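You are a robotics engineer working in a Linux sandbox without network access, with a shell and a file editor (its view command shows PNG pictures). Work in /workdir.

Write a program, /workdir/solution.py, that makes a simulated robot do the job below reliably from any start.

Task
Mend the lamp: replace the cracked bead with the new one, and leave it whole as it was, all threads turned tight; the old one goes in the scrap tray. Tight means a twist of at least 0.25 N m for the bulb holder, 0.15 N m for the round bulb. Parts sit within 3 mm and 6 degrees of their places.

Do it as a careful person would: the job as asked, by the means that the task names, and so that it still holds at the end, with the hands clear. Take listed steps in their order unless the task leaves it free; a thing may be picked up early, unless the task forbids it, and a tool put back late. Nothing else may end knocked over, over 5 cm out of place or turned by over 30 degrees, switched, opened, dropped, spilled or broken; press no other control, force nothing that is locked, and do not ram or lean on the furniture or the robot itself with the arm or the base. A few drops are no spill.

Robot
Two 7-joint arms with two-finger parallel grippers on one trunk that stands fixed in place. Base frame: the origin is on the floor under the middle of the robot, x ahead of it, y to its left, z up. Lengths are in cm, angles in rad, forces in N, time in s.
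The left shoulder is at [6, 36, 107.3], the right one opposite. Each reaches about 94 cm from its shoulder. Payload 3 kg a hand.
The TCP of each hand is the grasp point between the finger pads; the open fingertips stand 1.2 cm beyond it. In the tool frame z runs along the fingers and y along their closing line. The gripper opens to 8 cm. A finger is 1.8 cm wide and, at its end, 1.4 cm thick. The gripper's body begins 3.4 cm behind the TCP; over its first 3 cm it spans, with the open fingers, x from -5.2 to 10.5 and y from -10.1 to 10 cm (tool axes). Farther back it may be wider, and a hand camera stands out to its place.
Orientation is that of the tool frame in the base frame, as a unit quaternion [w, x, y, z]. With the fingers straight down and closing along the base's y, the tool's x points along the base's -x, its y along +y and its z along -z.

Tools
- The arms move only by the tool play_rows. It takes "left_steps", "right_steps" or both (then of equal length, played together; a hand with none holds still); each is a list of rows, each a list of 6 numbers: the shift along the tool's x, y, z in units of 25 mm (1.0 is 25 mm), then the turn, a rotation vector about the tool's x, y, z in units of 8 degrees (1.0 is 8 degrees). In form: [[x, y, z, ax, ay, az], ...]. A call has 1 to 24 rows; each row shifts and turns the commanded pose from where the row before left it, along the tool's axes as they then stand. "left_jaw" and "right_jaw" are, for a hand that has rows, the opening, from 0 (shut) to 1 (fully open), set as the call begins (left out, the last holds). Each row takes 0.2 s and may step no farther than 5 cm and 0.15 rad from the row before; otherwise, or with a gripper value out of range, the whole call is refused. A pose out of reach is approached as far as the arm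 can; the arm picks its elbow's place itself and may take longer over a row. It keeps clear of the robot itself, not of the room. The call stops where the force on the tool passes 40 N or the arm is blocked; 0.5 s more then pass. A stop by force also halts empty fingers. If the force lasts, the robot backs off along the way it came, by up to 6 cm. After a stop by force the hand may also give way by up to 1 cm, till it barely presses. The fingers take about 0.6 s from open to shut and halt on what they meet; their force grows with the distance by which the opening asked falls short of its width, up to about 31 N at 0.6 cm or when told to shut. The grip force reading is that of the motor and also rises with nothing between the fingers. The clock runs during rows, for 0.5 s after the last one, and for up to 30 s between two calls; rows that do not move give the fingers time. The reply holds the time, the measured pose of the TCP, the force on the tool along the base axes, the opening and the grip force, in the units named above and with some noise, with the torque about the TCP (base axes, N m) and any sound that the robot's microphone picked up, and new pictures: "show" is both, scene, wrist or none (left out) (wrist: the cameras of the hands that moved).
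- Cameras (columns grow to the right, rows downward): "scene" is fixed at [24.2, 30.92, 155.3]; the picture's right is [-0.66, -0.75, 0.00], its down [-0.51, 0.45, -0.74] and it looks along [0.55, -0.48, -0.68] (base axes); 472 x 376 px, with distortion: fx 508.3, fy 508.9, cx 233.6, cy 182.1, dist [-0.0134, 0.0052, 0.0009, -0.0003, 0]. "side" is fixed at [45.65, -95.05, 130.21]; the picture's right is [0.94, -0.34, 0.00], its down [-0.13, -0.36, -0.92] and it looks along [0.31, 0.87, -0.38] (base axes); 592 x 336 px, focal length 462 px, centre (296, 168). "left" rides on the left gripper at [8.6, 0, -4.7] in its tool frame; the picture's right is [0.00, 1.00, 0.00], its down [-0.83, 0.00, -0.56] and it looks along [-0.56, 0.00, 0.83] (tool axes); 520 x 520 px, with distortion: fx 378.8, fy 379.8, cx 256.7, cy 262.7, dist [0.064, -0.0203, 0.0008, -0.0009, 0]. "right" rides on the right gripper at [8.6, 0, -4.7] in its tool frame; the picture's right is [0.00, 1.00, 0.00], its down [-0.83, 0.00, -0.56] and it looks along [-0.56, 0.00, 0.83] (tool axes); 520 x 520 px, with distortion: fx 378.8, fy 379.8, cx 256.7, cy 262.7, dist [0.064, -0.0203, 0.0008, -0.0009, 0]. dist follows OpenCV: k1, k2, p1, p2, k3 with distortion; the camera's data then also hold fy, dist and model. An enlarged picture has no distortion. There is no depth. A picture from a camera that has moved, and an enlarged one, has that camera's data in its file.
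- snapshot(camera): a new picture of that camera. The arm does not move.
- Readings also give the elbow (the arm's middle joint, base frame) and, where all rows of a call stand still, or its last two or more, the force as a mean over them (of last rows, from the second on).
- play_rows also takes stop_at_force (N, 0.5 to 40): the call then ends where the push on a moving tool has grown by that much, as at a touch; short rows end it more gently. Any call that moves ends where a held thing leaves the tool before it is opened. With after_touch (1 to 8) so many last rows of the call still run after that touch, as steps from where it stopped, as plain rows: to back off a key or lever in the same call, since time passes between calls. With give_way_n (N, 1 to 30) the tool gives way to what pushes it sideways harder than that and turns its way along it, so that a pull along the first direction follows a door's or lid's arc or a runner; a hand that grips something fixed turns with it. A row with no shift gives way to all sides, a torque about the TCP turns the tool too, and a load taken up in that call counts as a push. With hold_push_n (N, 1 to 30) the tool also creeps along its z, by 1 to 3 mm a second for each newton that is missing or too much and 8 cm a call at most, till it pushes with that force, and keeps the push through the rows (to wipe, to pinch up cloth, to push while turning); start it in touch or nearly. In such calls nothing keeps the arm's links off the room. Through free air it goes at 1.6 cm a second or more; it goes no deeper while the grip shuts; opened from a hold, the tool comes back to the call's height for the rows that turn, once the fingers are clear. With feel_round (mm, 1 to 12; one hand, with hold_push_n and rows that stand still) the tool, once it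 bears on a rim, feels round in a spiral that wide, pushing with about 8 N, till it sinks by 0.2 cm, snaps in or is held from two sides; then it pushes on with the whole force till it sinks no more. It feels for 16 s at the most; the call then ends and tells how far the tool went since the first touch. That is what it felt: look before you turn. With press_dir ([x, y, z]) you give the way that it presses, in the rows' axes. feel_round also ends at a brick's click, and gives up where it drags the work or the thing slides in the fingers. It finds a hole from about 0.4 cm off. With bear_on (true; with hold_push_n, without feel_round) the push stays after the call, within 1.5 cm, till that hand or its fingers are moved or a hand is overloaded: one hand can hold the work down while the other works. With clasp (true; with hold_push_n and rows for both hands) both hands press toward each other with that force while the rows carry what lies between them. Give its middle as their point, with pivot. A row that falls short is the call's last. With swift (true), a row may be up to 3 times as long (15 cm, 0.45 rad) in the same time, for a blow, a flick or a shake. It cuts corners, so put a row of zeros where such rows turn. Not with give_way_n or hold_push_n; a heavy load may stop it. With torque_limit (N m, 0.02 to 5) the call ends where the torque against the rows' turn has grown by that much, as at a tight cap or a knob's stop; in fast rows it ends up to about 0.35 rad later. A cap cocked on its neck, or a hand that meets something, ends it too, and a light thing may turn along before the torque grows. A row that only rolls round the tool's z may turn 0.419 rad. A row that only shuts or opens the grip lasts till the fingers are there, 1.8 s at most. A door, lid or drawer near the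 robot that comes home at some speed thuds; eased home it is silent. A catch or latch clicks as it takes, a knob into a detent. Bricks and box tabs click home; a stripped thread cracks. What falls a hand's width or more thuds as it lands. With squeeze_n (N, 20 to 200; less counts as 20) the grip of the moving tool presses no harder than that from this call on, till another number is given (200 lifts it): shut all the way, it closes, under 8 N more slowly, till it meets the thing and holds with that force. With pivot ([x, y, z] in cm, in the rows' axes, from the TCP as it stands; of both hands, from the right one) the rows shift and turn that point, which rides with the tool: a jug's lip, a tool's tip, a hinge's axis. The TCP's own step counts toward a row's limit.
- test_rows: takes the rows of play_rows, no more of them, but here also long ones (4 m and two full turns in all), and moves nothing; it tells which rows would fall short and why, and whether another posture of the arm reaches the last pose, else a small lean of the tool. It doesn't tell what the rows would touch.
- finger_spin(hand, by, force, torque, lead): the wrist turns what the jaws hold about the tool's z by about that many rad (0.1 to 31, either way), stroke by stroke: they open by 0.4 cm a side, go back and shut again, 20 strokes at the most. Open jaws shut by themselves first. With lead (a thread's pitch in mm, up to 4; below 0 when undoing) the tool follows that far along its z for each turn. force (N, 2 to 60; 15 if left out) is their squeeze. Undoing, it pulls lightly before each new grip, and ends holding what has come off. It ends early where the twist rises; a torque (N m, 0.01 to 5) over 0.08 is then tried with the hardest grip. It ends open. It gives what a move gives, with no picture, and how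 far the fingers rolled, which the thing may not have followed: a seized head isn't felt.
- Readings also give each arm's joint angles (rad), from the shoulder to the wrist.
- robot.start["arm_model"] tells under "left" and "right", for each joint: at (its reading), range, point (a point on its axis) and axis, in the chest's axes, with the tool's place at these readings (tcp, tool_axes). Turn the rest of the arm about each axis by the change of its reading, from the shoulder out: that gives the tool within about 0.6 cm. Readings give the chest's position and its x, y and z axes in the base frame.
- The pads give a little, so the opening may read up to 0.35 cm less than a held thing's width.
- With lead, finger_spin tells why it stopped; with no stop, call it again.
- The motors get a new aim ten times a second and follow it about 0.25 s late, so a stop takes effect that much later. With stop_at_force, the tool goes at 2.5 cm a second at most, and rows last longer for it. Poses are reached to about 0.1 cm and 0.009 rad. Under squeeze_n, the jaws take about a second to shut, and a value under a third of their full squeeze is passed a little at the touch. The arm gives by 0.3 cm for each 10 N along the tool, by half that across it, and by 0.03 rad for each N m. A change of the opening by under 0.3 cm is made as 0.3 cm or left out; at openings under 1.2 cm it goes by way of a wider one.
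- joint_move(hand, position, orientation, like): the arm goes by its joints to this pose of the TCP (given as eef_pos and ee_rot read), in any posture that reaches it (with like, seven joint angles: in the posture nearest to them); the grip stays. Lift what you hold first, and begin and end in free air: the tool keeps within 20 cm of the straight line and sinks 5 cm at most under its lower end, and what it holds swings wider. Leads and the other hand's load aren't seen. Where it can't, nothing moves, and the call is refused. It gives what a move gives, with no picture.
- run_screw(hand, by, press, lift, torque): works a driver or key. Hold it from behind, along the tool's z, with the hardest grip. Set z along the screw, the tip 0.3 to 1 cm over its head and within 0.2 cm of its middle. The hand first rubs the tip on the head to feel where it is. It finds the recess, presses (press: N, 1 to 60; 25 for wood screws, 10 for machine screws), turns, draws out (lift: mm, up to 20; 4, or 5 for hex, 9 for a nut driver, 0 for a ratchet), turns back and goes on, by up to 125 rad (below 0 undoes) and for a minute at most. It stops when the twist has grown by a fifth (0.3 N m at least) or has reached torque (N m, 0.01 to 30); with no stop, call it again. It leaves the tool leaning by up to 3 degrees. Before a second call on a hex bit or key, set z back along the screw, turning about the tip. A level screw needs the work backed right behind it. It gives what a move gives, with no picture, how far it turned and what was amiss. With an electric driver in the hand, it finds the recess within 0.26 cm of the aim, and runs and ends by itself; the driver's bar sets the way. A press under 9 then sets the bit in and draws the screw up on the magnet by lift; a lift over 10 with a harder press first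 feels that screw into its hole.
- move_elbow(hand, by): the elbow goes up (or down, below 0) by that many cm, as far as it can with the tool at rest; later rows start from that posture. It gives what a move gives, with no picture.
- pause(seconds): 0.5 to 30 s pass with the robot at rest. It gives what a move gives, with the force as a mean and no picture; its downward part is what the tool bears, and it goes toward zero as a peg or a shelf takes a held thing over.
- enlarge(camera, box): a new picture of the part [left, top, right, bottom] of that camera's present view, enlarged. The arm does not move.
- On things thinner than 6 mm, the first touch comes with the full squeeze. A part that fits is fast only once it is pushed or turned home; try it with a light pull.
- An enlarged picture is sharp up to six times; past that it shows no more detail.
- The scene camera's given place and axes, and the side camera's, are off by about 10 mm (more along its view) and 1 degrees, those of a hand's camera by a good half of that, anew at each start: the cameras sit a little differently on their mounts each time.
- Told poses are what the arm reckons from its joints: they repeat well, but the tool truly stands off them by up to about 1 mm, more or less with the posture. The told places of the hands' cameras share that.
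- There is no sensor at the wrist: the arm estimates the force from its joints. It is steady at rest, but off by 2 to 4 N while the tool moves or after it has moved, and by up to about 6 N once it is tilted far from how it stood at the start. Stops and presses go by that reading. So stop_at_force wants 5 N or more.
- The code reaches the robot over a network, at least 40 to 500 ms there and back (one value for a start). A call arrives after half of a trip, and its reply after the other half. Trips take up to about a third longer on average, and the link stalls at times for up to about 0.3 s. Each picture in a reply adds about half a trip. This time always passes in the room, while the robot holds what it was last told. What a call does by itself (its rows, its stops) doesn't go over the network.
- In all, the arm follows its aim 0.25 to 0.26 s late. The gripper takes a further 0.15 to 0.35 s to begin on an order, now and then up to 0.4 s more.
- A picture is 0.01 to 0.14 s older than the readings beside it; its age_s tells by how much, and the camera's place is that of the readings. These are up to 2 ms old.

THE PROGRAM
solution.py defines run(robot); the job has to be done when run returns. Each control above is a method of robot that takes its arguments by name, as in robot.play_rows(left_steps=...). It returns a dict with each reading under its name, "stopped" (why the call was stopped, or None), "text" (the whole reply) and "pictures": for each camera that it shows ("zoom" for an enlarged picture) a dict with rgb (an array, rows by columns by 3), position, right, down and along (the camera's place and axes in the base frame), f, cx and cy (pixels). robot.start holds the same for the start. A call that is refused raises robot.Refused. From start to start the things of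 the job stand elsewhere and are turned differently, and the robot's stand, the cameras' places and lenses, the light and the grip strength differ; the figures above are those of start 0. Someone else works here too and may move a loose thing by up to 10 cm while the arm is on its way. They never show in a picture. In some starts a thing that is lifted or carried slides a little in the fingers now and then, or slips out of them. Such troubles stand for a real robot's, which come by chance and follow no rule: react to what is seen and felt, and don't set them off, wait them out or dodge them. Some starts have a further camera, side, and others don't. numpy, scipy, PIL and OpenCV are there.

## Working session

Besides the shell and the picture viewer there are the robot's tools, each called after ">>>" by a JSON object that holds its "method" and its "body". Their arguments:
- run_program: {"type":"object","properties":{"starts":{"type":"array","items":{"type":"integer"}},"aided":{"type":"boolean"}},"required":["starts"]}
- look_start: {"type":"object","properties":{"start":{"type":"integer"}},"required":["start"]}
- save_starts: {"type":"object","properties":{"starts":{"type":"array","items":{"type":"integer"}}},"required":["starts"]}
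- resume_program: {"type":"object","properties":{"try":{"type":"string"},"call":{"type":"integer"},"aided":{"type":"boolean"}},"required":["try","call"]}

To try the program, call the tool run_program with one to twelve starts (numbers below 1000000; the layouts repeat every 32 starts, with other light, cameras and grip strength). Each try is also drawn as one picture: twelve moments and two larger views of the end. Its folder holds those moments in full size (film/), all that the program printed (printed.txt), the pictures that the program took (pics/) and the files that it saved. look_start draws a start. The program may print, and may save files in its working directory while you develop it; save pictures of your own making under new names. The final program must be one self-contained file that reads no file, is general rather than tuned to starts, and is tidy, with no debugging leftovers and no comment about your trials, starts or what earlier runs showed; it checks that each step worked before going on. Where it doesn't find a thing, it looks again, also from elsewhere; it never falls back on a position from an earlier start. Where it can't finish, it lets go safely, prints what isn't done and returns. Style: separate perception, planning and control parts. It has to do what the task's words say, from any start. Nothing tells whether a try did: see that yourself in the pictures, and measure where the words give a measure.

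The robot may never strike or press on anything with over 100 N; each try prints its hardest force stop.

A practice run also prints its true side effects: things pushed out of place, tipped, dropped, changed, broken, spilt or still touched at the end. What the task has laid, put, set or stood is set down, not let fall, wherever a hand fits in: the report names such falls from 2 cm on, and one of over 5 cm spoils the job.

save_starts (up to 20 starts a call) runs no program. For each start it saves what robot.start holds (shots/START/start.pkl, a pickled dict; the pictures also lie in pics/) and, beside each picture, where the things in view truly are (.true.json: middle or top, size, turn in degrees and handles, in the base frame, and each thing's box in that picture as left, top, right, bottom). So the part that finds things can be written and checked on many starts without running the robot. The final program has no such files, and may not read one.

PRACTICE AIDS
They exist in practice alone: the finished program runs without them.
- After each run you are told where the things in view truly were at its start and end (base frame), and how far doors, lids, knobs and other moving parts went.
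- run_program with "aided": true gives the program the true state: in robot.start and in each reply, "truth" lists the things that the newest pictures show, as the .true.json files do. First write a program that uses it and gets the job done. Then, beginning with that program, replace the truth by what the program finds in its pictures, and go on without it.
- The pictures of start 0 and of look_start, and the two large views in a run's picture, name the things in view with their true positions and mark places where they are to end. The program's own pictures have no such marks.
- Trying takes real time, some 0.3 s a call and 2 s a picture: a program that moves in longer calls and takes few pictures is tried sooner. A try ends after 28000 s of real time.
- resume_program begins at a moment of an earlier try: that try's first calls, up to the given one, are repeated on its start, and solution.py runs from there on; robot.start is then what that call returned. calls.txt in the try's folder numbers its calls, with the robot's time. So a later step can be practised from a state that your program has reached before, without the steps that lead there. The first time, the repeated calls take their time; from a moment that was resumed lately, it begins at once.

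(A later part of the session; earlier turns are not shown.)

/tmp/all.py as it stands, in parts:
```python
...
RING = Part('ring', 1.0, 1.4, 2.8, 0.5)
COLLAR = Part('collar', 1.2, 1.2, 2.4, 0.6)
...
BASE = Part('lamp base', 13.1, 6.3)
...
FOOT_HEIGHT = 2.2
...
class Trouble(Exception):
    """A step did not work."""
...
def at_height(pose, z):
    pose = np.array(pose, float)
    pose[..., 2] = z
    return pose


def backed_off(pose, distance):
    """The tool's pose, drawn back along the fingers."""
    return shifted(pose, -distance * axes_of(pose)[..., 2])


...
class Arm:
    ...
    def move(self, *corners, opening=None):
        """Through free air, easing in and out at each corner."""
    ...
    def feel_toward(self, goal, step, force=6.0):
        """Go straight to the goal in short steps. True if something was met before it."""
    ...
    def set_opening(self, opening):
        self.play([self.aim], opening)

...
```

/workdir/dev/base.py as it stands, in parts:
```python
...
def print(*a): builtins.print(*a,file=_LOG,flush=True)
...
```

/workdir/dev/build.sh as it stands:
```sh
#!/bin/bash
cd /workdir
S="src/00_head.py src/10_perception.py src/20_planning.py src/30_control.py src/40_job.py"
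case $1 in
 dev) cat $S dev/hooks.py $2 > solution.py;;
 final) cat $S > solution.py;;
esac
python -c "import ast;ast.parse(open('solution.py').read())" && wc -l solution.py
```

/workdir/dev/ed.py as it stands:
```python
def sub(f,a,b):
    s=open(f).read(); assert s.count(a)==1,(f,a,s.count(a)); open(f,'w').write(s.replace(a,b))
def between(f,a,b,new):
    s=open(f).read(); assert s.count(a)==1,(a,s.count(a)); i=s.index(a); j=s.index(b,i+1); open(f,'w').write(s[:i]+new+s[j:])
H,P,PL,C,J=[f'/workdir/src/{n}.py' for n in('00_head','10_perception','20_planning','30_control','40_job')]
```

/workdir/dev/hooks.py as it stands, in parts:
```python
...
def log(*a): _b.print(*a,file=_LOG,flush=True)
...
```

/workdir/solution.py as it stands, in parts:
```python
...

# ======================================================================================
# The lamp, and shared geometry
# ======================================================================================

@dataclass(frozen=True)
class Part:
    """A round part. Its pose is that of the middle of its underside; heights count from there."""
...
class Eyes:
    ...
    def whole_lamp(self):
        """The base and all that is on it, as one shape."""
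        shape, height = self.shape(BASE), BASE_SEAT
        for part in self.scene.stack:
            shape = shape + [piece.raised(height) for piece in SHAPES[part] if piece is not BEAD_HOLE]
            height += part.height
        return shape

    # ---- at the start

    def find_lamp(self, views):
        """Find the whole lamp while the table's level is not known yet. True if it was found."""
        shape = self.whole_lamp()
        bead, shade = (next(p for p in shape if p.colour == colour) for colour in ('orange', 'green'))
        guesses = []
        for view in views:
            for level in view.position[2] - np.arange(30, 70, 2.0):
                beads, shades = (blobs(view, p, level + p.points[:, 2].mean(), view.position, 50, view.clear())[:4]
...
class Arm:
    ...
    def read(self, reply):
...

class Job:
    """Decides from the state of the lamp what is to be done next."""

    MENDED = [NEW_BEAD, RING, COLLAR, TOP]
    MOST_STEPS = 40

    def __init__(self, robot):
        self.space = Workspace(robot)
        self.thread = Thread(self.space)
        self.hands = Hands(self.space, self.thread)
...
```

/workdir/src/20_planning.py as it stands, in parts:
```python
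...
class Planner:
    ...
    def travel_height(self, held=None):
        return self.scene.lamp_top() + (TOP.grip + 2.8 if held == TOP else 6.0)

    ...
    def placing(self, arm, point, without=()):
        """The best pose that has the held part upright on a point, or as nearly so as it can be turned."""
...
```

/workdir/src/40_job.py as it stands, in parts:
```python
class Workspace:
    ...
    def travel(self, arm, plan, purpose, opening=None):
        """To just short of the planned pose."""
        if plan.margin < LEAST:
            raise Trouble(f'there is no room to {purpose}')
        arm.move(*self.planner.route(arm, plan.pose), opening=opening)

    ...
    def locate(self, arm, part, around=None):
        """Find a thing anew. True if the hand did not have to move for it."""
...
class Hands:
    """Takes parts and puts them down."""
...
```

>>> {"method": "run_program", "body": {"starts": [20], "aided": true}}

```text
start 20: the program ran to its end; ended at 1363 s after 582 calls; force stops 0; side effects: bl collar on the floor; picture: runs/029_start20/film.png
truly, at the start (base frame, cm): marble lamp foot middle [67.2, -1.1, 80.5], turned -58.0 degrees; orange bead middle [67.0, -1.2, 77.9], turned -58.0 degrees; brass ring middle [67.0, -1.2, 80.1], turned -58.0 degrees; new bead middle [81.1, 14.7, 75.7], turned -180.0 degrees; brass ring middle [67.0, -1.2, 84.5], turned -58.0 degrees; black collar middle [67.0, -1.2, 85.6], turned -58.0 degrees; green enamel shade middle [67.0, -1.2, 89.1], turned -58.0 degrees; bulb holder middle [67.0, -1.2, 87.9], turned -58.0 degrees; round bulb middle [67.0, -1.2, 91.5], turned -58.0 degrees; cracked bead middle [67.0, -1.2, 82.3], turned -58.0 degrees; scrap top [83.2, 1.9, 74.4], turned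 -97.0 degrees; drying tea towel middle [63.9, 54.8, 118.6], its own corners [[64.4, 43.9, 106.8], [64.6, 65.9, 108.5], [63.3, 64.8, 107.4], [63.7, 42.9, 109.3]], 6% lying open; drying tea towel middle [72.0, 54.1, 95.2], its own corners [[73.3, 41.8, 85.4], [73.2, 64.2, 85.2], [71.4, 65.7, 84.1], [71.3, 43.3, 83.9]], 5% lying open
truly, at the end (base frame, cm): marble lamp foot middle [66.7, -1.2, 80.5], turned -64.0 degrees; orange bead middle [66.5, -1.3, 77.9], turned -63.0 degrees; brass ring middle [66.5, -1.3, 80.1], turned -63.0 degrees; new bead middle [66.5, -1.2, 82.3], turned 123.0 degrees; brass ring middle [66.5, -1.3, 84.5], turned -116.0 degrees; black collar middle [-67.8, -32.9, 0.6], turned 156.0 degrees; green enamel shade middle [68.2, -17.3, 76.9], turned -157.0 degrees; bulb holder middle [68.2, -17.3, 75.7], turned -135.0 degrees; round bulb middle [68.2, -17.3, 79.3], turned -135.0 degrees; cracked bead middle [83.1, 2.0, 76.1], turned 89.0 degrees; scrap top [83.2, 1.9, 74.4], turned -97.0 degrees; drying tea towel middle [63.9, 54.8, 118.6], its own corners [[64.4, 43.9, 106.8], [64.6, 65.9, 108.5], [63.3, 64.8, 107.4], [63.7, 42.9, 109.3]], 6% lying open; drying tea towel middle [72.0, 54.1, 95.2], its own corners [[73.3, 41.8, 85.4], [73.2, 64.2, 85.2], [71.4, 65.7, 84.1], [71.3, 43.3, 83.9]], 5% lying open
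Trouble with putting the ring on: the ring slipped out of the fingers.
Trouble with putting the collar on: the collar slipped out of the fingers.
Trouble with recovering: the collar is nowhere to be seen.
Trouble with finding the collar: the collar is nowhere to be seen.
Trouble with finding the collar: the collar is nowhere to be seen.
Trouble with finding the collar: the collar is nowhere to be seen.
Trouble with finding the collar: the collar is nowhere to be seen.
The lamp is not mended: the collar is not in its place; the lamp top is not in its place; the top is not known to be tight on its seat.
```

```bash
cd /workdir && L=runs/029_start20/log.txt; grep -n "DROPPED" $L | cut -c1-160; n=$(grep -n "DROPPED ring" $L | cut -d: -f1); sed -n "$n,\$p" $L | grep -v "^      \[" | head -44 | cut -c1-170; python dev/sumry.py 029 | cut -c1-200
```

```text
474:DROPPED ring put_on_rod [64.15, -4.35, 93.95] ['heard: thud']
567:DROPPED collar put_on_rod [66.12, -3.57, 94.59] ['heard: thud']
DROPPED ring put_on_rod [64.15, -4.35, 93.95] ['heard: thud']
! put_on_rod Trouble the ring slipped out of the fingers
! mount Trouble the ring slipped out of the fingers
> recover
> locate right ring [66.43 -1.27 94.23  0.    0.    0.  ]
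< follow_base view = True ERR [-0.07  0.1  -0.11] tilt 0/0 
< spot view ring [66.43 -1.27 94.23  0.    0.    0.  ] = False None  cpu 1.1
> look_at right [66.43 -1.27 76.02] ()
< vantage right [66.43 -1.27 76.02] () = Plan([59.32 -5.35 96.22  0.    0.    0.52] m2.5)  
< look_at = view  
< follow_base view = True ERR [ 0.01  0.15 -0.18] tilt 0/0 
< spot view ring [66.43 -1.27 94.23  0.    0.    0.  ] = True [60.52 -9.07 74.02  0.    0.    0.  ] ERR [-0.08  0.13  0.02] tilt 0/0 
> confirm right ring
> look_at right [60.52 -9.07 74.02  0.    0.    0.  ] ([59.35 -5.33 96.25  0.   -0.    0.52])
< vantage right [60.52 -9.07 74.02  0.    0.    0.  ] ([59.35 -5.33 96.25  0.   -0.    0.52]) = Plan([ 65.73 -15.4   94.22   0.     0.     2.26] m2.5)  
< look_at = view  
< confirm = True  
< locate = False  cpu 2.0
> mount ring
< grip right ring = Plan([60.58 -9.11 75.36  0.    0.    1.46] m2.5)  
> take right ring
> reach_for right ring True
< grip right ring True = Plan([60.58 -9.11 75.36  0.    0.    1.46] m2.5)  
> locate right ring
< spot view ring [60.58 -9.11 74.03  0.    0.    0.  ] = True [60.53 -9.1  74.    0.    0.    0.  ] ERR [-0.07  0.1   0.  ] tilt 0/0 
< locate = True  
> lift right
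< in_hand view ring [60.49 -9.1  75.5   0.   -0.    1.45] = [60.33 -9.11 75.49  0.   -0.    1.45] shift [-0.16 -0.01 -0.01] ERR [-0.07  0.09 -0.01] tilt 0/1 
> put_on_rod right
< mounting right = Plan([66.61 -1.2  85.21  0.   -0.    0.52] m2.5)  
> locate right lamp base
< in_hand view ring [66.48 -1.12 92.81  0.    0.01  0.52] = [66.41 -1.16 92.81  0.    0.01  0.52] shift [-0.07 -0.05 -0.  ] ERR [-0.08  0.03 -0.09] tilt 0/1 
< follow_base view = True ERR [-0.08  0.1  -0.13] tilt 0/0 
< spot view lamp base [66.51 -1.15 73.82  0.    0.    0.  ] = True [66.42 -1.2  73.87  0.    0.    0.  ] ERR [-0.08  0.1  -0.13] tilt 0/0 
< locate = True  
> thread_on right
< thread_on = True  
> let_go right
> locate right ring [66.46 -1.16 83.95  0.   -0.    0.52]
< follow_base view = True ERR [-0.09  0.12 -0.09] tilt 0/0 
< spot view ring [66.46 -1.16 83.95  0.   -0.    0.52] = True ROD [66.41 -1.18 83.91  0.    0.    0.  ] ERR [-0.09  0.12 -0.09] tilt 0/0 
< locate = True  
> mount collar
< grip right collar = Plan([ 63.46 -34.22  75.33   0.     0.     0.03] m2.5)  
029_start20 t 1363.0 calls 577 looks 79 left probes [1, 1] Mmax 0 foot -58>-63 hold 84 unseen {'new bead': 3, 'ring': 1, 'collar': 80}
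      [271] put_on_rod Trouble the ring slipped out of the fingers
      [310] put_on_rod Trouble the collar slipped out of the fingers
      [347] locate Trouble the collar is nowhere to be seen
      [401] locate Trouble the collar is nowhere to be seen
      [458] locate Trouble the collar is nowhere to be seen
      [515] locate Trouble the collar is nowhere to be seen
```

```bash
cd /workdir && cat > dev/onfoot.py <<'E'


_por=Hands.put_on_rod
def _on_foot(self,arm,done=set()):
    part=arm.held
    if part not in (RING,COLLAR) or part in done: return _por(self,arm)
    done.add(part)
    rng=np.random.default_rng(int(abs(self.scene.places[BASE][1])*3)+len(done))
    rad=rng.uniform(3.7,4.6); a=np.radians(rng.choice([90,135,180,225,270]))
    B=self.scene.places[BASE]; self.space.locate(arm,BASE) if False else None
    for h in np.arange(0.3,9,0.7):
        plan=self.planner.placing(arm,B[:3]+[rad*np.cos(a),rad*np.sin(a),FOOT_HEIGHT+h])
        if plan.margin>0.7: break
    log('ONFOOT',part.name,rad,np.degrees(a),h,plan.margin)
    self.space.travel(arm,plan,'x'); arm.feel_toward(plan.pose,0.3,8)
    arm.held=None; arm.set_opening(part.width+0.8); arm.move(backed_off(arm.aim,5)); arm.move(at_height(arm.aim,self.planner.travel_height()))
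    raise Trouble(f'the {part.name} slipped out of the fingers')
Hands.put_on_rod=_on_foot
E
dev/build.sh dev dev/onfoot.py
```

```text
1851 solution.py
```

>>> {"method": "run_program", "body": {"starts": [20,16,3,9], "aided": true}}

```text
start 20: the program ran to its end; ended at 1054 s after 542 calls; force stops 0; side effects: none; picture: runs/030_start20/film.png
truly, at the start (base frame, cm): marble lamp foot middle [67.2, -1.1, 80.5], turned -58.0 degrees; orange bead middle [67.0, -1.2, 77.9], turned -58.0 degrees; brass ring middle [67.0, -1.2, 80.1], turned -58.0 degrees; new bead middle [81.1, 14.7, 75.7], turned -180.0 degrees; brass ring middle [67.0, -1.2, 84.5], turned -58.0 degrees; black collar middle [67.0, -1.2, 85.6], turned -58.0 degrees; green enamel shade middle [67.0, -1.2, 89.1], turned -58.0 degrees; bulb holder middle [67.0, -1.2, 87.9], turned -58.0 degrees; round bulb middle [67.0, -1.2, 91.5], turned -58.0 degrees; cracked bead middle [67.0, -1.2, 82.3], turned -58.0 degrees; scrap top [83.2, 1.9, 74.4], turned -97.0 degrees; drying tea towel middle [63.9, 54.8, 118.6], its own corners [[64.4, 43.9, 106.8], [64.6, 65.9, 108.5], [63.3, 64.8, 107.4], [63.7, 42.9, 109.3]], 6% lying open; drying tea towel middle [72.0, 54.1, 95.2], its own corners [[73.3, 41.8, 85.4], [73.2, 64.2, 85.2], [71.4, 65.7, 84.1], [71.3, 43.3, 83.9]], 5% lying open
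truly, at the end (base frame, cm): marble lamp foot middle [67.0, -0.5, 80.5], turned -53.0 degrees; orange bead middle [66.8, -0.6, 77.9], turned -54.0 degrees; brass ring middle [66.8, -0.6, 80.1], turned -54.0 degrees; new bead middle [66.8, -0.6, 82.3], turned 166.0 degrees; brass ring middle [66.8, -0.6, 84.5], turned 91.0 degrees; black collar middle [66.7, -0.6, 85.6], turned 97.0 degrees; green enamel shade middle [66.8, -0.5, 89.1], turned -173.0 degrees; bulb holder middle [66.8, -0.6, 87.9], turned -165.0 degrees; round bulb middle [66.8, -0.6, 91.5], turned -165.0 degrees; cracked bead middle [82.1, 2.3, 76.1], turned -34.0 degrees; scrap top [82.9, 2.1, 74.4], turned -97.0 degrees; drying tea towel middle [63.9, 54.8, 118.6], its own corners [[64.4, 43.9, 106.8], [64.6, 65.9, 108.5], [63.3, 64.8, 107.4], [63.7, 42.9, 109.3]], 6% lying open; drying tea towel middle [72.0, 54.1, 95.2], its own corners [[73.3, 41.8, 85.4], [73.2, 64.2, 85.2], [71.4, 65.7, 84.1], [71.3, 43.3, 83.9]], 5% lying open
Trouble with putting the ring on: the ring slipped out of the fingers.
Trouble with putting the collar on: the collar slipped out of the fingers.
The lamp is mended, tight to 0.47 N m, and the cracked bead is in the scrap tray.

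start 16: the program ran to its end; ended at 1086 s after 512 calls; force stops 0; side effects: none; picture: runs/030_start16/film.png
truly, at the start (base frame, cm): marble lamp foot middle [77.4, -5.3, 80.5], turned -88.0 degrees; orange bead middle [77.2, -5.3, 77.9], turned -88.0 degrees; brass ring middle [77.2, -5.3, 80.1], turned -88.0 degrees; new bead middle [75.6, 9.4, 75.7], turned 139.0 degrees; brass ring middle [77.2, -5.3, 84.5], turned -88.0 degrees; black collar middle [77.2, -5.3, 85.6], turned -88.0 degrees; green enamel shade middle [77.2, -5.3, 89.1], turned -88.0 degrees; bulb holder middle [77.2, -5.3, 87.9], turned -88.0 degrees; round bulb middle [77.2, -5.3, 91.5], turned -88.0 degrees; cracked bead middle [77.2, -5.3, 82.3], turned -88.0 degrees; scrap top [86.7, 9.4, 74.4], turned 7.0 degrees; drying tea towel middle [68.9, 49.8, 118.6], its own corners [[69.4, 38.9, 106.8], [69.6, 60.9, 108.5], [68.3, 59.8, 107.4], [68.7, 37.9, 109.3]], 6% lying open; drying tea towel middle [77.0, 49.1, 95.2], its own corners [[78.3, 36.8, 85.4], [78.2, 59.2, 85.2], [76.4, 60.7, 84.1], [76.3, 38.3, 83.9]], 5% lying open
truly, at the end (base frame, cm): marble lamp foot middle [77.2, -5.1, 80.5], turned -87.0 degrees; orange bead middle [77.0, -5.1, 77.9], turned -87.0 degrees; brass ring middle [76.9, -5.1, 80.1], turned -87.0 degrees; new bead middle [77.0, -5.0, 82.3], turned -160.0 degrees; brass ring middle [77.0, -5.1, 84.5], turned -16.0 degrees; black collar middle [77.0, -5.1, 85.6], turned 39.0 degrees; green enamel shade middle [77.0, -5.1, 89.1], turned 170.0 degrees; bulb holder middle [77.0, -5.1, 87.9], turned 175.0 degrees; round bulb middle [77.0, -5.1, 91.5], turned 175.0 degrees; cracked bead middle [87.6, 9.8, 76.1], turned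 172.0 degrees; scrap top [86.7, 9.4, 74.4], turned 7.0 degrees; drying tea towel middle [68.9, 49.8, 118.6], its own corners [[69.4, 38.9, 106.8], [69.6, 60.9, 108.5], [68.3, 59.8, 107.4], [68.7, 37.9, 109.3]], 6% lying open
Trouble with putting the ring on: the ring slipped out of the fingers.
Trouble with putting the collar on: the collar slipped out of the fingers.
Trouble with putting the lamp top on: the lamp top slipped out of the fingers.
The lamp is mended, tight to 0.47 N m, and the cracked bead is in the scrap tray.

start 3: the program ran to its end; ended at 824 s after 475 calls; force stops 0; side effects: none; picture: runs/030_start3/film.png
truly, at the start (base frame, cm): marble lamp foot middle [76.7, -24.4, 80.5], turned -94.0 degrees; orange bead middle [76.5, -24.4, 77.9], turned -94.0 degrees; brass ring middle [76.5, -24.4, 80.1], turned -94.0 degrees; new bead middle [68.8, -11.5, 75.7], turned 173.0 degrees; brass ring middle [76.5, -24.4, 84.5], turned -94.0 degrees; black collar middle [76.5, -24.4, 85.6], turned -94.0 degrees; green enamel shade middle [76.5, -24.4, 89.1], turned -94.0 degrees; bulb holder middle [76.5, -24.4, 87.9], turned -94.0 degrees; round bulb middle [76.5, -24.4, 91.5], turned -94.0 degrees; cracked bead middle [76.5, -24.4, 82.3], turned -94.0 degrees; scrap top [86.2, -6.7, 74.4], turned -73.0 degrees; drying tea towel middle [73.9, 34.8, 118.6], its own corners [[74.4, 23.9, 106.8], [74.6, 45.9, 108.5], [73.3, 44.8, 107.4], [73.7, 22.9, 109.3]], 6% lying open; drying tea towel middle [82.0, 34.1, 95.2], its own corners [[83.3, 21.8, 85.4], [83.2, 44.2, 85.2], [81.4, 45.7, 84.1], [81.3, 23.3, 83.9]], 5% lying open
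truly, at the end (base frame, cm): marble lamp foot middle [77.7, -24.3, 80.5], turned -106.0 degrees; orange bead middle [77.5, -24.2, 77.9], turned -106.0 degrees; brass ring middle [77.6, -24.2, 80.1], turned -107.0 degrees; new bead middle [77.5, -24.2, 82.3], turned 147.0 degrees; brass ring middle [77.5, -24.2, 84.5], turned -127.0 degrees; black collar middle [77.5, -24.2, 85.6], turned 38.0 degrees; green enamel shade middle [77.5, -24.3, 89.1], turned 144.0 degrees; bulb holder middle [77.5, -24.2, 87.9], turned 150.0 degrees; round bulb middle [77.5, -24.2, 91.5], turned 150.0 degrees; cracked bead middle [85.8, -7.0, 76.1], turned 10.0 degrees; scrap top [86.2, -6.7, 74.4], turned -73.0 degrees; drying tea towel middle [73.9, 34.8, 118.6], its own corners [[74.4, 23.9, 106.8], [74.6, 45.9, 108.5], [73.3, 44.8, 107.4], [73.7, 22.9, 109.3]], 6% lying open
Trouble with putting the ring on: the ring slipped out of the fingers.
Trouble with putting the collar on: the collar slipped out of the fingers.
The lamp is mended, tight to 0.55 N m, and the cracked bead is in the scrap tray.

start 9: the program ran to its end; ended at 865 s after 517 calls; force stops 0; side effects: none; picture: runs/030_start9/film.png
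truly, at the start (base frame, cm): marble lamp foot middle [68.0, -30.3, 80.5], turned -75.0 degrees; orange bead middle [67.8, -30.3, 77.9], turned -75.0 degrees; brass ring middle [67.8, -30.3, 80.1], turned -75.0 degrees; new bead middle [72.5, -18.3, 75.7], turned -115.0 degrees; brass ring middle [67.8, -30.3, 84.5], turned -75.0 degrees; black collar middle [67.8, -30.3, 85.6], turned -75.0 degrees; green enamel shade middle [67.8, -30.3, 89.1], turned -75.0 degrees; bulb holder middle [67.8, -30.3, 87.9], turned -75.0 degrees; round bulb middle [67.8, -30.3, 91.5], turned -75.0 degrees; cracked bead middle [67.8, -30.3, 82.3], turned -75.0 degrees; scrap top [83.1, -14.7, 74.4], turned -99.0 degrees; drying tea towel middle [63.9, 34.8, 118.6], its own corners [[64.4, 23.9, 106.8], [64.6, 45.9, 108.5], [63.3, 44.8, 107.4], [63.7, 22.9, 109.3]], 6% lying open; drying tea towel middle [72.0, 34.1, 95.2], its own corners [[73.3, 21.8, 85.4], [73.2, 44.2, 85.2], [71.4, 45.7, 84.1], [71.3, 23.3, 83.9]], 5% lying open
truly, at the end (base frame, cm): marble lamp foot middle [68.9, -29.7, 80.5], turned -78.0 degrees; orange bead middle [68.7, -29.7, 77.9], turned -78.0 degrees; brass ring middle [68.7, -29.7, 80.1], turned -78.0 degrees; new bead middle [68.7, -29.7, 82.3], turned 159.0 degrees; brass ring middle [68.7, -29.7, 84.5], turned 45.0 degrees; black collar middle [68.7, -29.7, 85.6], turned 142.0 degrees; green enamel shade middle [68.7, -29.7, 89.1], turned 163.0 degrees; bulb holder middle [68.7, -29.7, 87.9], turned 171.0 degrees; round bulb middle [68.7, -29.7, 91.5], turned 171.0 degrees; cracked bead middle [82.6, -14.7, 76.1], turned 76.0 degrees; scrap top [83.1, -14.7, 74.4], turned -99.0 degrees; drying tea towel middle [63.9, 34.8, 118.6], its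 own corners [[64.4, 23.9, 106.8], [64.6, 45.9, 108.5], [63.3, 44.8, 107.4], [63.7, 22.9, 109.3]], 6% lying open; drying tea towel middle [72.0, 34.1, 95.2], its own corners [[73.3, 21.8, 85.4], [73.2, 44.2, 85.2], [71.4, 45.7, 84.1], [71.3, 23.3, 83.9]], 5% lying open
Trouble with putting the ring on: the ring slipped out of the fingers.
Trouble with putting the collar on: the collar slipped out of the fingers.
The lamp is mended, tight to 0.67 N m, and the cracked bead is in the scrap tray.
```

```bash
cd /workdir && for s in 20 16 3 9; do L=runs/030_start$s/log.txt; echo "== $s"; grep -A22 "ONFOOT" $L | grep -v "^      \[" | grep "ONFOOT" | cut -c1-100; awk '/ONFOOT/{f=1} f&&/^< grip/{print; c++; if(c%2==0) f=0}' $L | cut -c1-120; done; python dev/sumry.py 030 | cut -c1-180; n=$(grep -n "lamp top slipped" runs/030_start16/log.txt | head -1 | cut -d: -f1); sed -n "$((n-22)),$((n+16))p" runs/030_start16/log.txt | cut -c1-190
```

```text
== 20
ONFOOT ring 3.9354509208243846 90.0 3.8 1.067028106304503
ONFOOT collar 3.777084250429262 90.0 3.8 0.9052944589778726
< grip right ring = Plan([65.82  3.68 77.99 -0.45 -0.27 -1.02] m0.9)  
< grip right ring = Plan([65.82  3.68 77.99 -0.45 -0.27 -1.02] m0.9)  
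< grip right collar = Plan([66.38  3.36 77.99 -0.49 -0.18 -1.23] m0.6)  
< grip right collar = Plan([66.38  3.36 77.99 -0.49 -0.18 -1.23] m0.6)  
== 16
ONFOOT ring 4.210225154991429 270.0 3.8 1.2638714967277056
ONFOOT collar 4.460567313518111 90.0 3.0999999999999996 0.8089820915825117
< grip right ring = Plan([76.78 -9.55 77.94  0.52 -0.01  1.56] m0.9)  
< grip right ring = Plan([76.78 -9.55 77.94  0.52 -0.01  1.56] m0.9)  
< grip right collar = Plan([76.85 -0.46 77.93 -0.42 -0.31 -0.94] m0.8)  
< grip right collar = Plan([76.85 -0.46 77.93 -0.42 -0.31 -0.94] m0.8)  
== 3
ONFOOT ring 4.504940441595016 135.0 3.0999999999999996 0.8224671960456025
ONFOOT collar 3.8919625133735782 135.0 3.8 1.0349288928324971
< grip right ring = Plan([ 74.6  -21.01  78.04  -0.29  -0.44  -0.59] m0.9)  
< grip right ring = Plan([ 74.6  -21.01  78.04  -0.29  -0.44  -0.59] m0.9)  
< grip right collar = Plan([ 73.72 -22.16  78.04  -0.2   -0.48  -0.4 ] m0.7)  
< grip right collar = Plan([ 73.72 -22.16  78.04  -0.2   -0.48  -0.4 ] m0.7)  
== 9
ONFOOT ring 3.954774751901052 135.0 3.8 1.0923581508284226
ONFOOT collar 4.240777866566586 270.0 3.0999999999999996 0.7532597105823426
< grip right ring = Plan([ 65.65 -27.01  77.87  -0.26  -0.05   1.75] m0.0)  
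< grip right ring = Plan([ 65.44 -27.08  78.03  -0.13  -0.51  -0.25] m0.0)  
< grip right collar = Plan([ 68.37 -34.25  77.87   0.22   0.15  -0.97] m0.1)  
< grip right collar = Plan([ 68.37 -34.25  77.87   0.22   0.15  -0.97] m0.1)  
030_start3 t 823.2 calls 474 looks 3  probes [1, 1, 1, 1] Mmax 0.39 foot -94>-106 hold -104 unseen {'ring': 1, 'collar': 2}
      [233] mount Trouble the ring slipped out of the fingers
      [278] mount Trouble the collar slipped out of the fingers
030_start9 t 864.8 calls 516 looks 6 left probes [1, 1, 1, 1] Mmax 0.85 foot -75>-78 hold -111 unseen {'ring': 3, 'collar': 1}
      [221] mount Trouble the ring slipped out of the fingers
      [292] mount Trouble the collar slipped out of the fingers
030_start16 t 1084.8 calls 511 looks 4 left probes [1, 1, 1, 1] Mmax 0.58 foot -88>-87 hold -98 unseen {'ring': 2}
      [269] mount Trouble the ring slipped out of the fingers
      [316] mount Trouble the collar slipped out of the fingers
      [353] put_on_rod Trouble the lamp top slipped out of the fingers
030_start20 t 1053.7 calls 541 looks 9 left probes [1, 1, 1, 1] Mmax 0.54 foot -58>-53 hold -112 unseen {'new bead': 3, 'ring': 1, 'collar': 2}
      [277] mount Trouble the ring slipped out of the fingers
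      [333] mount Trouble the collar slipped out of the fingers
         MOVED scrap [83.2  1.9 74.4] -> [83.   2.1 74.4]
< grip right lamp top = Plan([ 68.24 -18.56  80.27   0.     0.     0.27] m2.5)  
> take right lamp top
> reach_for right lamp top True
< grip right lamp top True = Plan([ 68.24 -18.56  80.27   0.     0.     0.27] m2.5)  
      [343] 797.3 r n12 right_jaw=0.76 [ 67.98 -18.51  85.18] F [ 0.7 -1.   0.8] M 0.05 w 6.09 q4 1.85 q7 0.10
> locate right lamp top
      [344] 798.4 r n1 show=wrist [ 67.98 -18.54  85.2 ] F [ 0.6 -1.   0.6] M 0.06 w 6.09 q4 1.85 q7 0.10
< spot view lamp top [ 68.24 -18.56  74.02   0.     0.     0.  ] = True [ 68.24 -18.56  74.02   0.     0.     0.  ] ERR [-0.16  0.04  0.02] tilt 0/0 
< locate = True  
      [345] 799.8 r n1 right_jaw=0.76 [ 68.09 -18.59  85.21] F [ 1.6 -0.8  0.2] M 0.01 w 6.09 q4 1.84 q7 0.10
      [346] 802.8 r n10 stop_at_force=8 [ 68.03 -18.62  80.96] F [1.2 0.1 1. ] M 0.07 w 6.09 q4 1.84 q7 0.11
      [347] 805.1 r n7 stop_at_force=8 [ 68.06 -18.65  80.25] F [ 0.5 -0.6  1.7] M 0.01 w 6.09 q4 1.83 q7 0.11
      [348] 806.3 r n1  [ 68.06 -18.65  80.26] F [ 0.6 -0.6  1.7] M 0.01 w 6.09 q4 1.83 q7 0.11
      [349] 807.6 r n2  [ 68.24 -18.54  80.2 ] F [0.6 0.  0. ] M 0.07 w 6.09 q4 1.82 q7 0.11
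      [350] 809.6 r n1 right_jaw=0.00 [ 68.25 -18.55  80.22] F [0.7 0.1 0.1] M 0.08 w 4.3 q4 1.82 q7 0.11
> lift right
      [351] 811.4 r n4 stop_at_force=8 [ 68.23 -18.52  81.78] F [ 1.3 -1.1 -2.6] M -0.05 w 4.3 q4 1.83 q7 0.11
      [352] 812.6 r n1 show=wrist [ 68.24 -18.53  81.77] F [ 1.2 -1.1 -2.4] M -0.07 w 4.3 q4 1.83 q7 0.11
< in_hand view lamp top [ 68.23 -18.54  75.57   0.     0.     0.27] = [ 68.11 -18.55  75.5   -0.01   0.02   0.27] shift [-0.13 -0.01 -0.07] ERR [-0.16  0.07 -0.1 ] tilt 1/1 
> put_on_rod right
< mounting right = Plan([76.95 -5.13 92.42  0.02 -0.02  0.41] m2.5)  
      [353] 814.9 r n13  [ 68.21 -18.54  93.51] F [ 0.7 -1.1 -0.4] M 0.13 w 0.0 q4 1.82 q7 0.07 stopped in row 5 (right hand): the held thing left the tool; the commanded pose is now the mea
! put_on_rod Trouble the lamp top slipped out of the fingers
! mount Trouble the lamp top slipped out of the fingers
> recover
      [354] 816.6 r n1 right_jaw=0.76 [ 68.22 -18.55  93.53] F [ 0.7 -0.9 -0.1] M 0.13 w 6.11 q4 1.82 q7 0.07
      [355] 817.9 r n2  [ 68.18 -18.53  98.52] F [ 0.9  0.1 -0.5] M 0.07 w 6.11 q4 1.78 q7 0.06
> locate right lamp top [ 68.21 -18.54  93.51   0.     0.     0.  ]
      [356] 819.2 r n1 show=wrist [ 68.18 -18.52  98.52] F [ 0.6 -0.1 -0.5] M 0.06 w 6.11 q4 1.78 q7 0.06
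< follow_base view = True ERR [ 0.01  0.18 -0.13] tilt 0/0 
< spot view lamp top [ 68.21 -18.54  93.51   0.     0.     0.  ] = True [ 68.47 -18.49  73.99   0.     0.     0.  ] ERR [-0.13  0.01 -0.01] tilt 0/0 
< locate = True  
> mount lamp top
< grip right lamp top = Plan([ 68.47 -18.49  80.24   0.     0.     0.27] m2.5)  
> take right lamp top
> reach_for right lamp top True
< grip right lamp top True = Plan([ 68.47 -18.49  80.24   0.     0.     0.27] m2.5)  
      [357] 822.3 r n6 right_jaw=0.76 [ 68.46 -18.48  85.24] F [ 1.5 -0.5  0.6] M 0.13 w 6.11 q4 1.83 q7 0.09
> locate right lamp top
```

```bash
cd /workdir && python - <<'E'
import sys; sys.path.insert(0,'dev')
from ed import *
sub(P,"    # ---- at the start\n","    # ---- the first survey\n")
sub(J,"class Job:\n","""# ======================================================================================
# The order of the work
# ======================================================================================

class Job:
""")
E
dev/build.sh final; cp solution.py bak/final_v1.py; awk 'length>120{print FNR": "length}' solution.py; grep -n -i "truth\|open(\|trial\|debug\|earlier\|start [0-9]\|TODO\|pickle\|import " solution.py; grep -n "print(" solution.py; grep -n -B3 "^# =====" solution.py | grep -v "=====" | head -40 | cut -c1-100; python - <<'E'
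import re
s=open('/workdir/solution.py').read()
print('triple blank',len(re.findall(r'\n\n\n\n',s)),'trailing',len(re.findall(r' +\n',s)), 'top-level without 2 blanks',re.findall(r'[^\n=]\n\n?(?:class|def) \w+',re.sub(r'@dataclass.*\n','',s)))
E
tail -62 solution.py
```

```text
1745 solution.py
11:from dataclasses import dataclass, field, replace
12:from functools import cached_property
14:import cv2
15:import numpy as np
16:from scipy import ndimage
17:from scipy.optimize import least_squares
18:from scipy.spatial.transform import Rotation
1733:        print(f'Trouble with {name}: {trouble}.')
1743:        print(f'The lamp is not mended: {"; ".join(undone)}.')
1745:        print(f'The lamp is mended, tight to {job.thread.twist:.2f} N m, and the cracked bead is in the scrap tray.')
18-from scipy.spatial.transform import Rotation
19-
20-
22-# The lamp, and shared geometry
--
178-        return max(self.rod_tip()[2], self.seat()[2])
179-
180-
182-# Perception
--
706-        return found.pose if found.support > 0.35 else expected
707-
708-
710-# Planning
--
1036-        return spots[usable][np.argsort(cost[usable])]
1037-
1038-
1040-# Control
--
1586-            self.space.locate(arm, part, scene.things().get(part, fell))
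1587-
1588-
1590-# The order of the work
triple blank 0 trailing 0 top-level without 2 blanks []
    def tighten(self):
        arm = self.right
        self.space.use(arm)
        self.hands.reach_for(arm, TOP)
        self.thread.do_up()
        arm.move(backed_off(arm.aim, APPROACH))

    def check(self):
        """See that the top is right down on the collar."""
        arm, scene, eyes = self.right, self.scene, self.space.eyes
        self.space.use(arm)
        for view in self.space.views_round(arm, scene.places[BASE]):
            top = eyes.on_rod(view, TOP) if eyes.follow_base(view) else None
            if top is not None:
                break
        else:
            raise Trouble('the lamp is not seen whole')
        if top[2] > scene.seat(TOP)[2] + 0.25:
            self.thread.twist = 0.0
            raise Trouble('the top is not right down on the collar')
        self.checked = True

    def undone(self):
        """What the task still wants, in words."""
        stack = self.scene.stack
        wants = [] if self.scrapped() else ['the cracked bead is not in the scrap tray']
        wants += [f'the {part.name} is not in its place' for count, part in enumerate(self.MENDED, 1)
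                  if stack[:count] != self.MENDED[:count]]
        return wants + ([] if self.checked else ['the top is not known to be tight on its seat'])

    def work(self):
        """Go on till the job is done or too much has gone wrong, then draw the hand back."""
        mishaps = []
        for _ in range(self.MOST_STEPS):
            step = self.next_step()
            if step is None or mishaps and mishaps.count(mishaps[-1]) > 3:
                break
            mishap = attempt(*step)
            if mishap:
                mishaps.append(mishap)
                attempt('recovering', self.hands.recover)
        attempt('drawing the hand back', lambda: self.space.rest(self.space.active))


def attempt(name, step):
    """Do a step. If it goes wrong, or its pictures cannot be made sense of, prints and returns why."""
    try:
        step()
    except (Trouble, ValueError, cv2.error) as trouble:
        print(f'Trouble with {name}: {trouble}.')
        return f'{name}: {trouble}'
    return None


def run(robot):
    job = Job(robot)
    job.work()
    undone = job.undone()
    if undone:
        print(f'The lamp is not mended: {"; ".join(undone)}.')
    else:
        print(f'The lamp is mended, tight to {job.thread.twist:.2f} N m, and the cracked bead is in the scrap tray.')
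```

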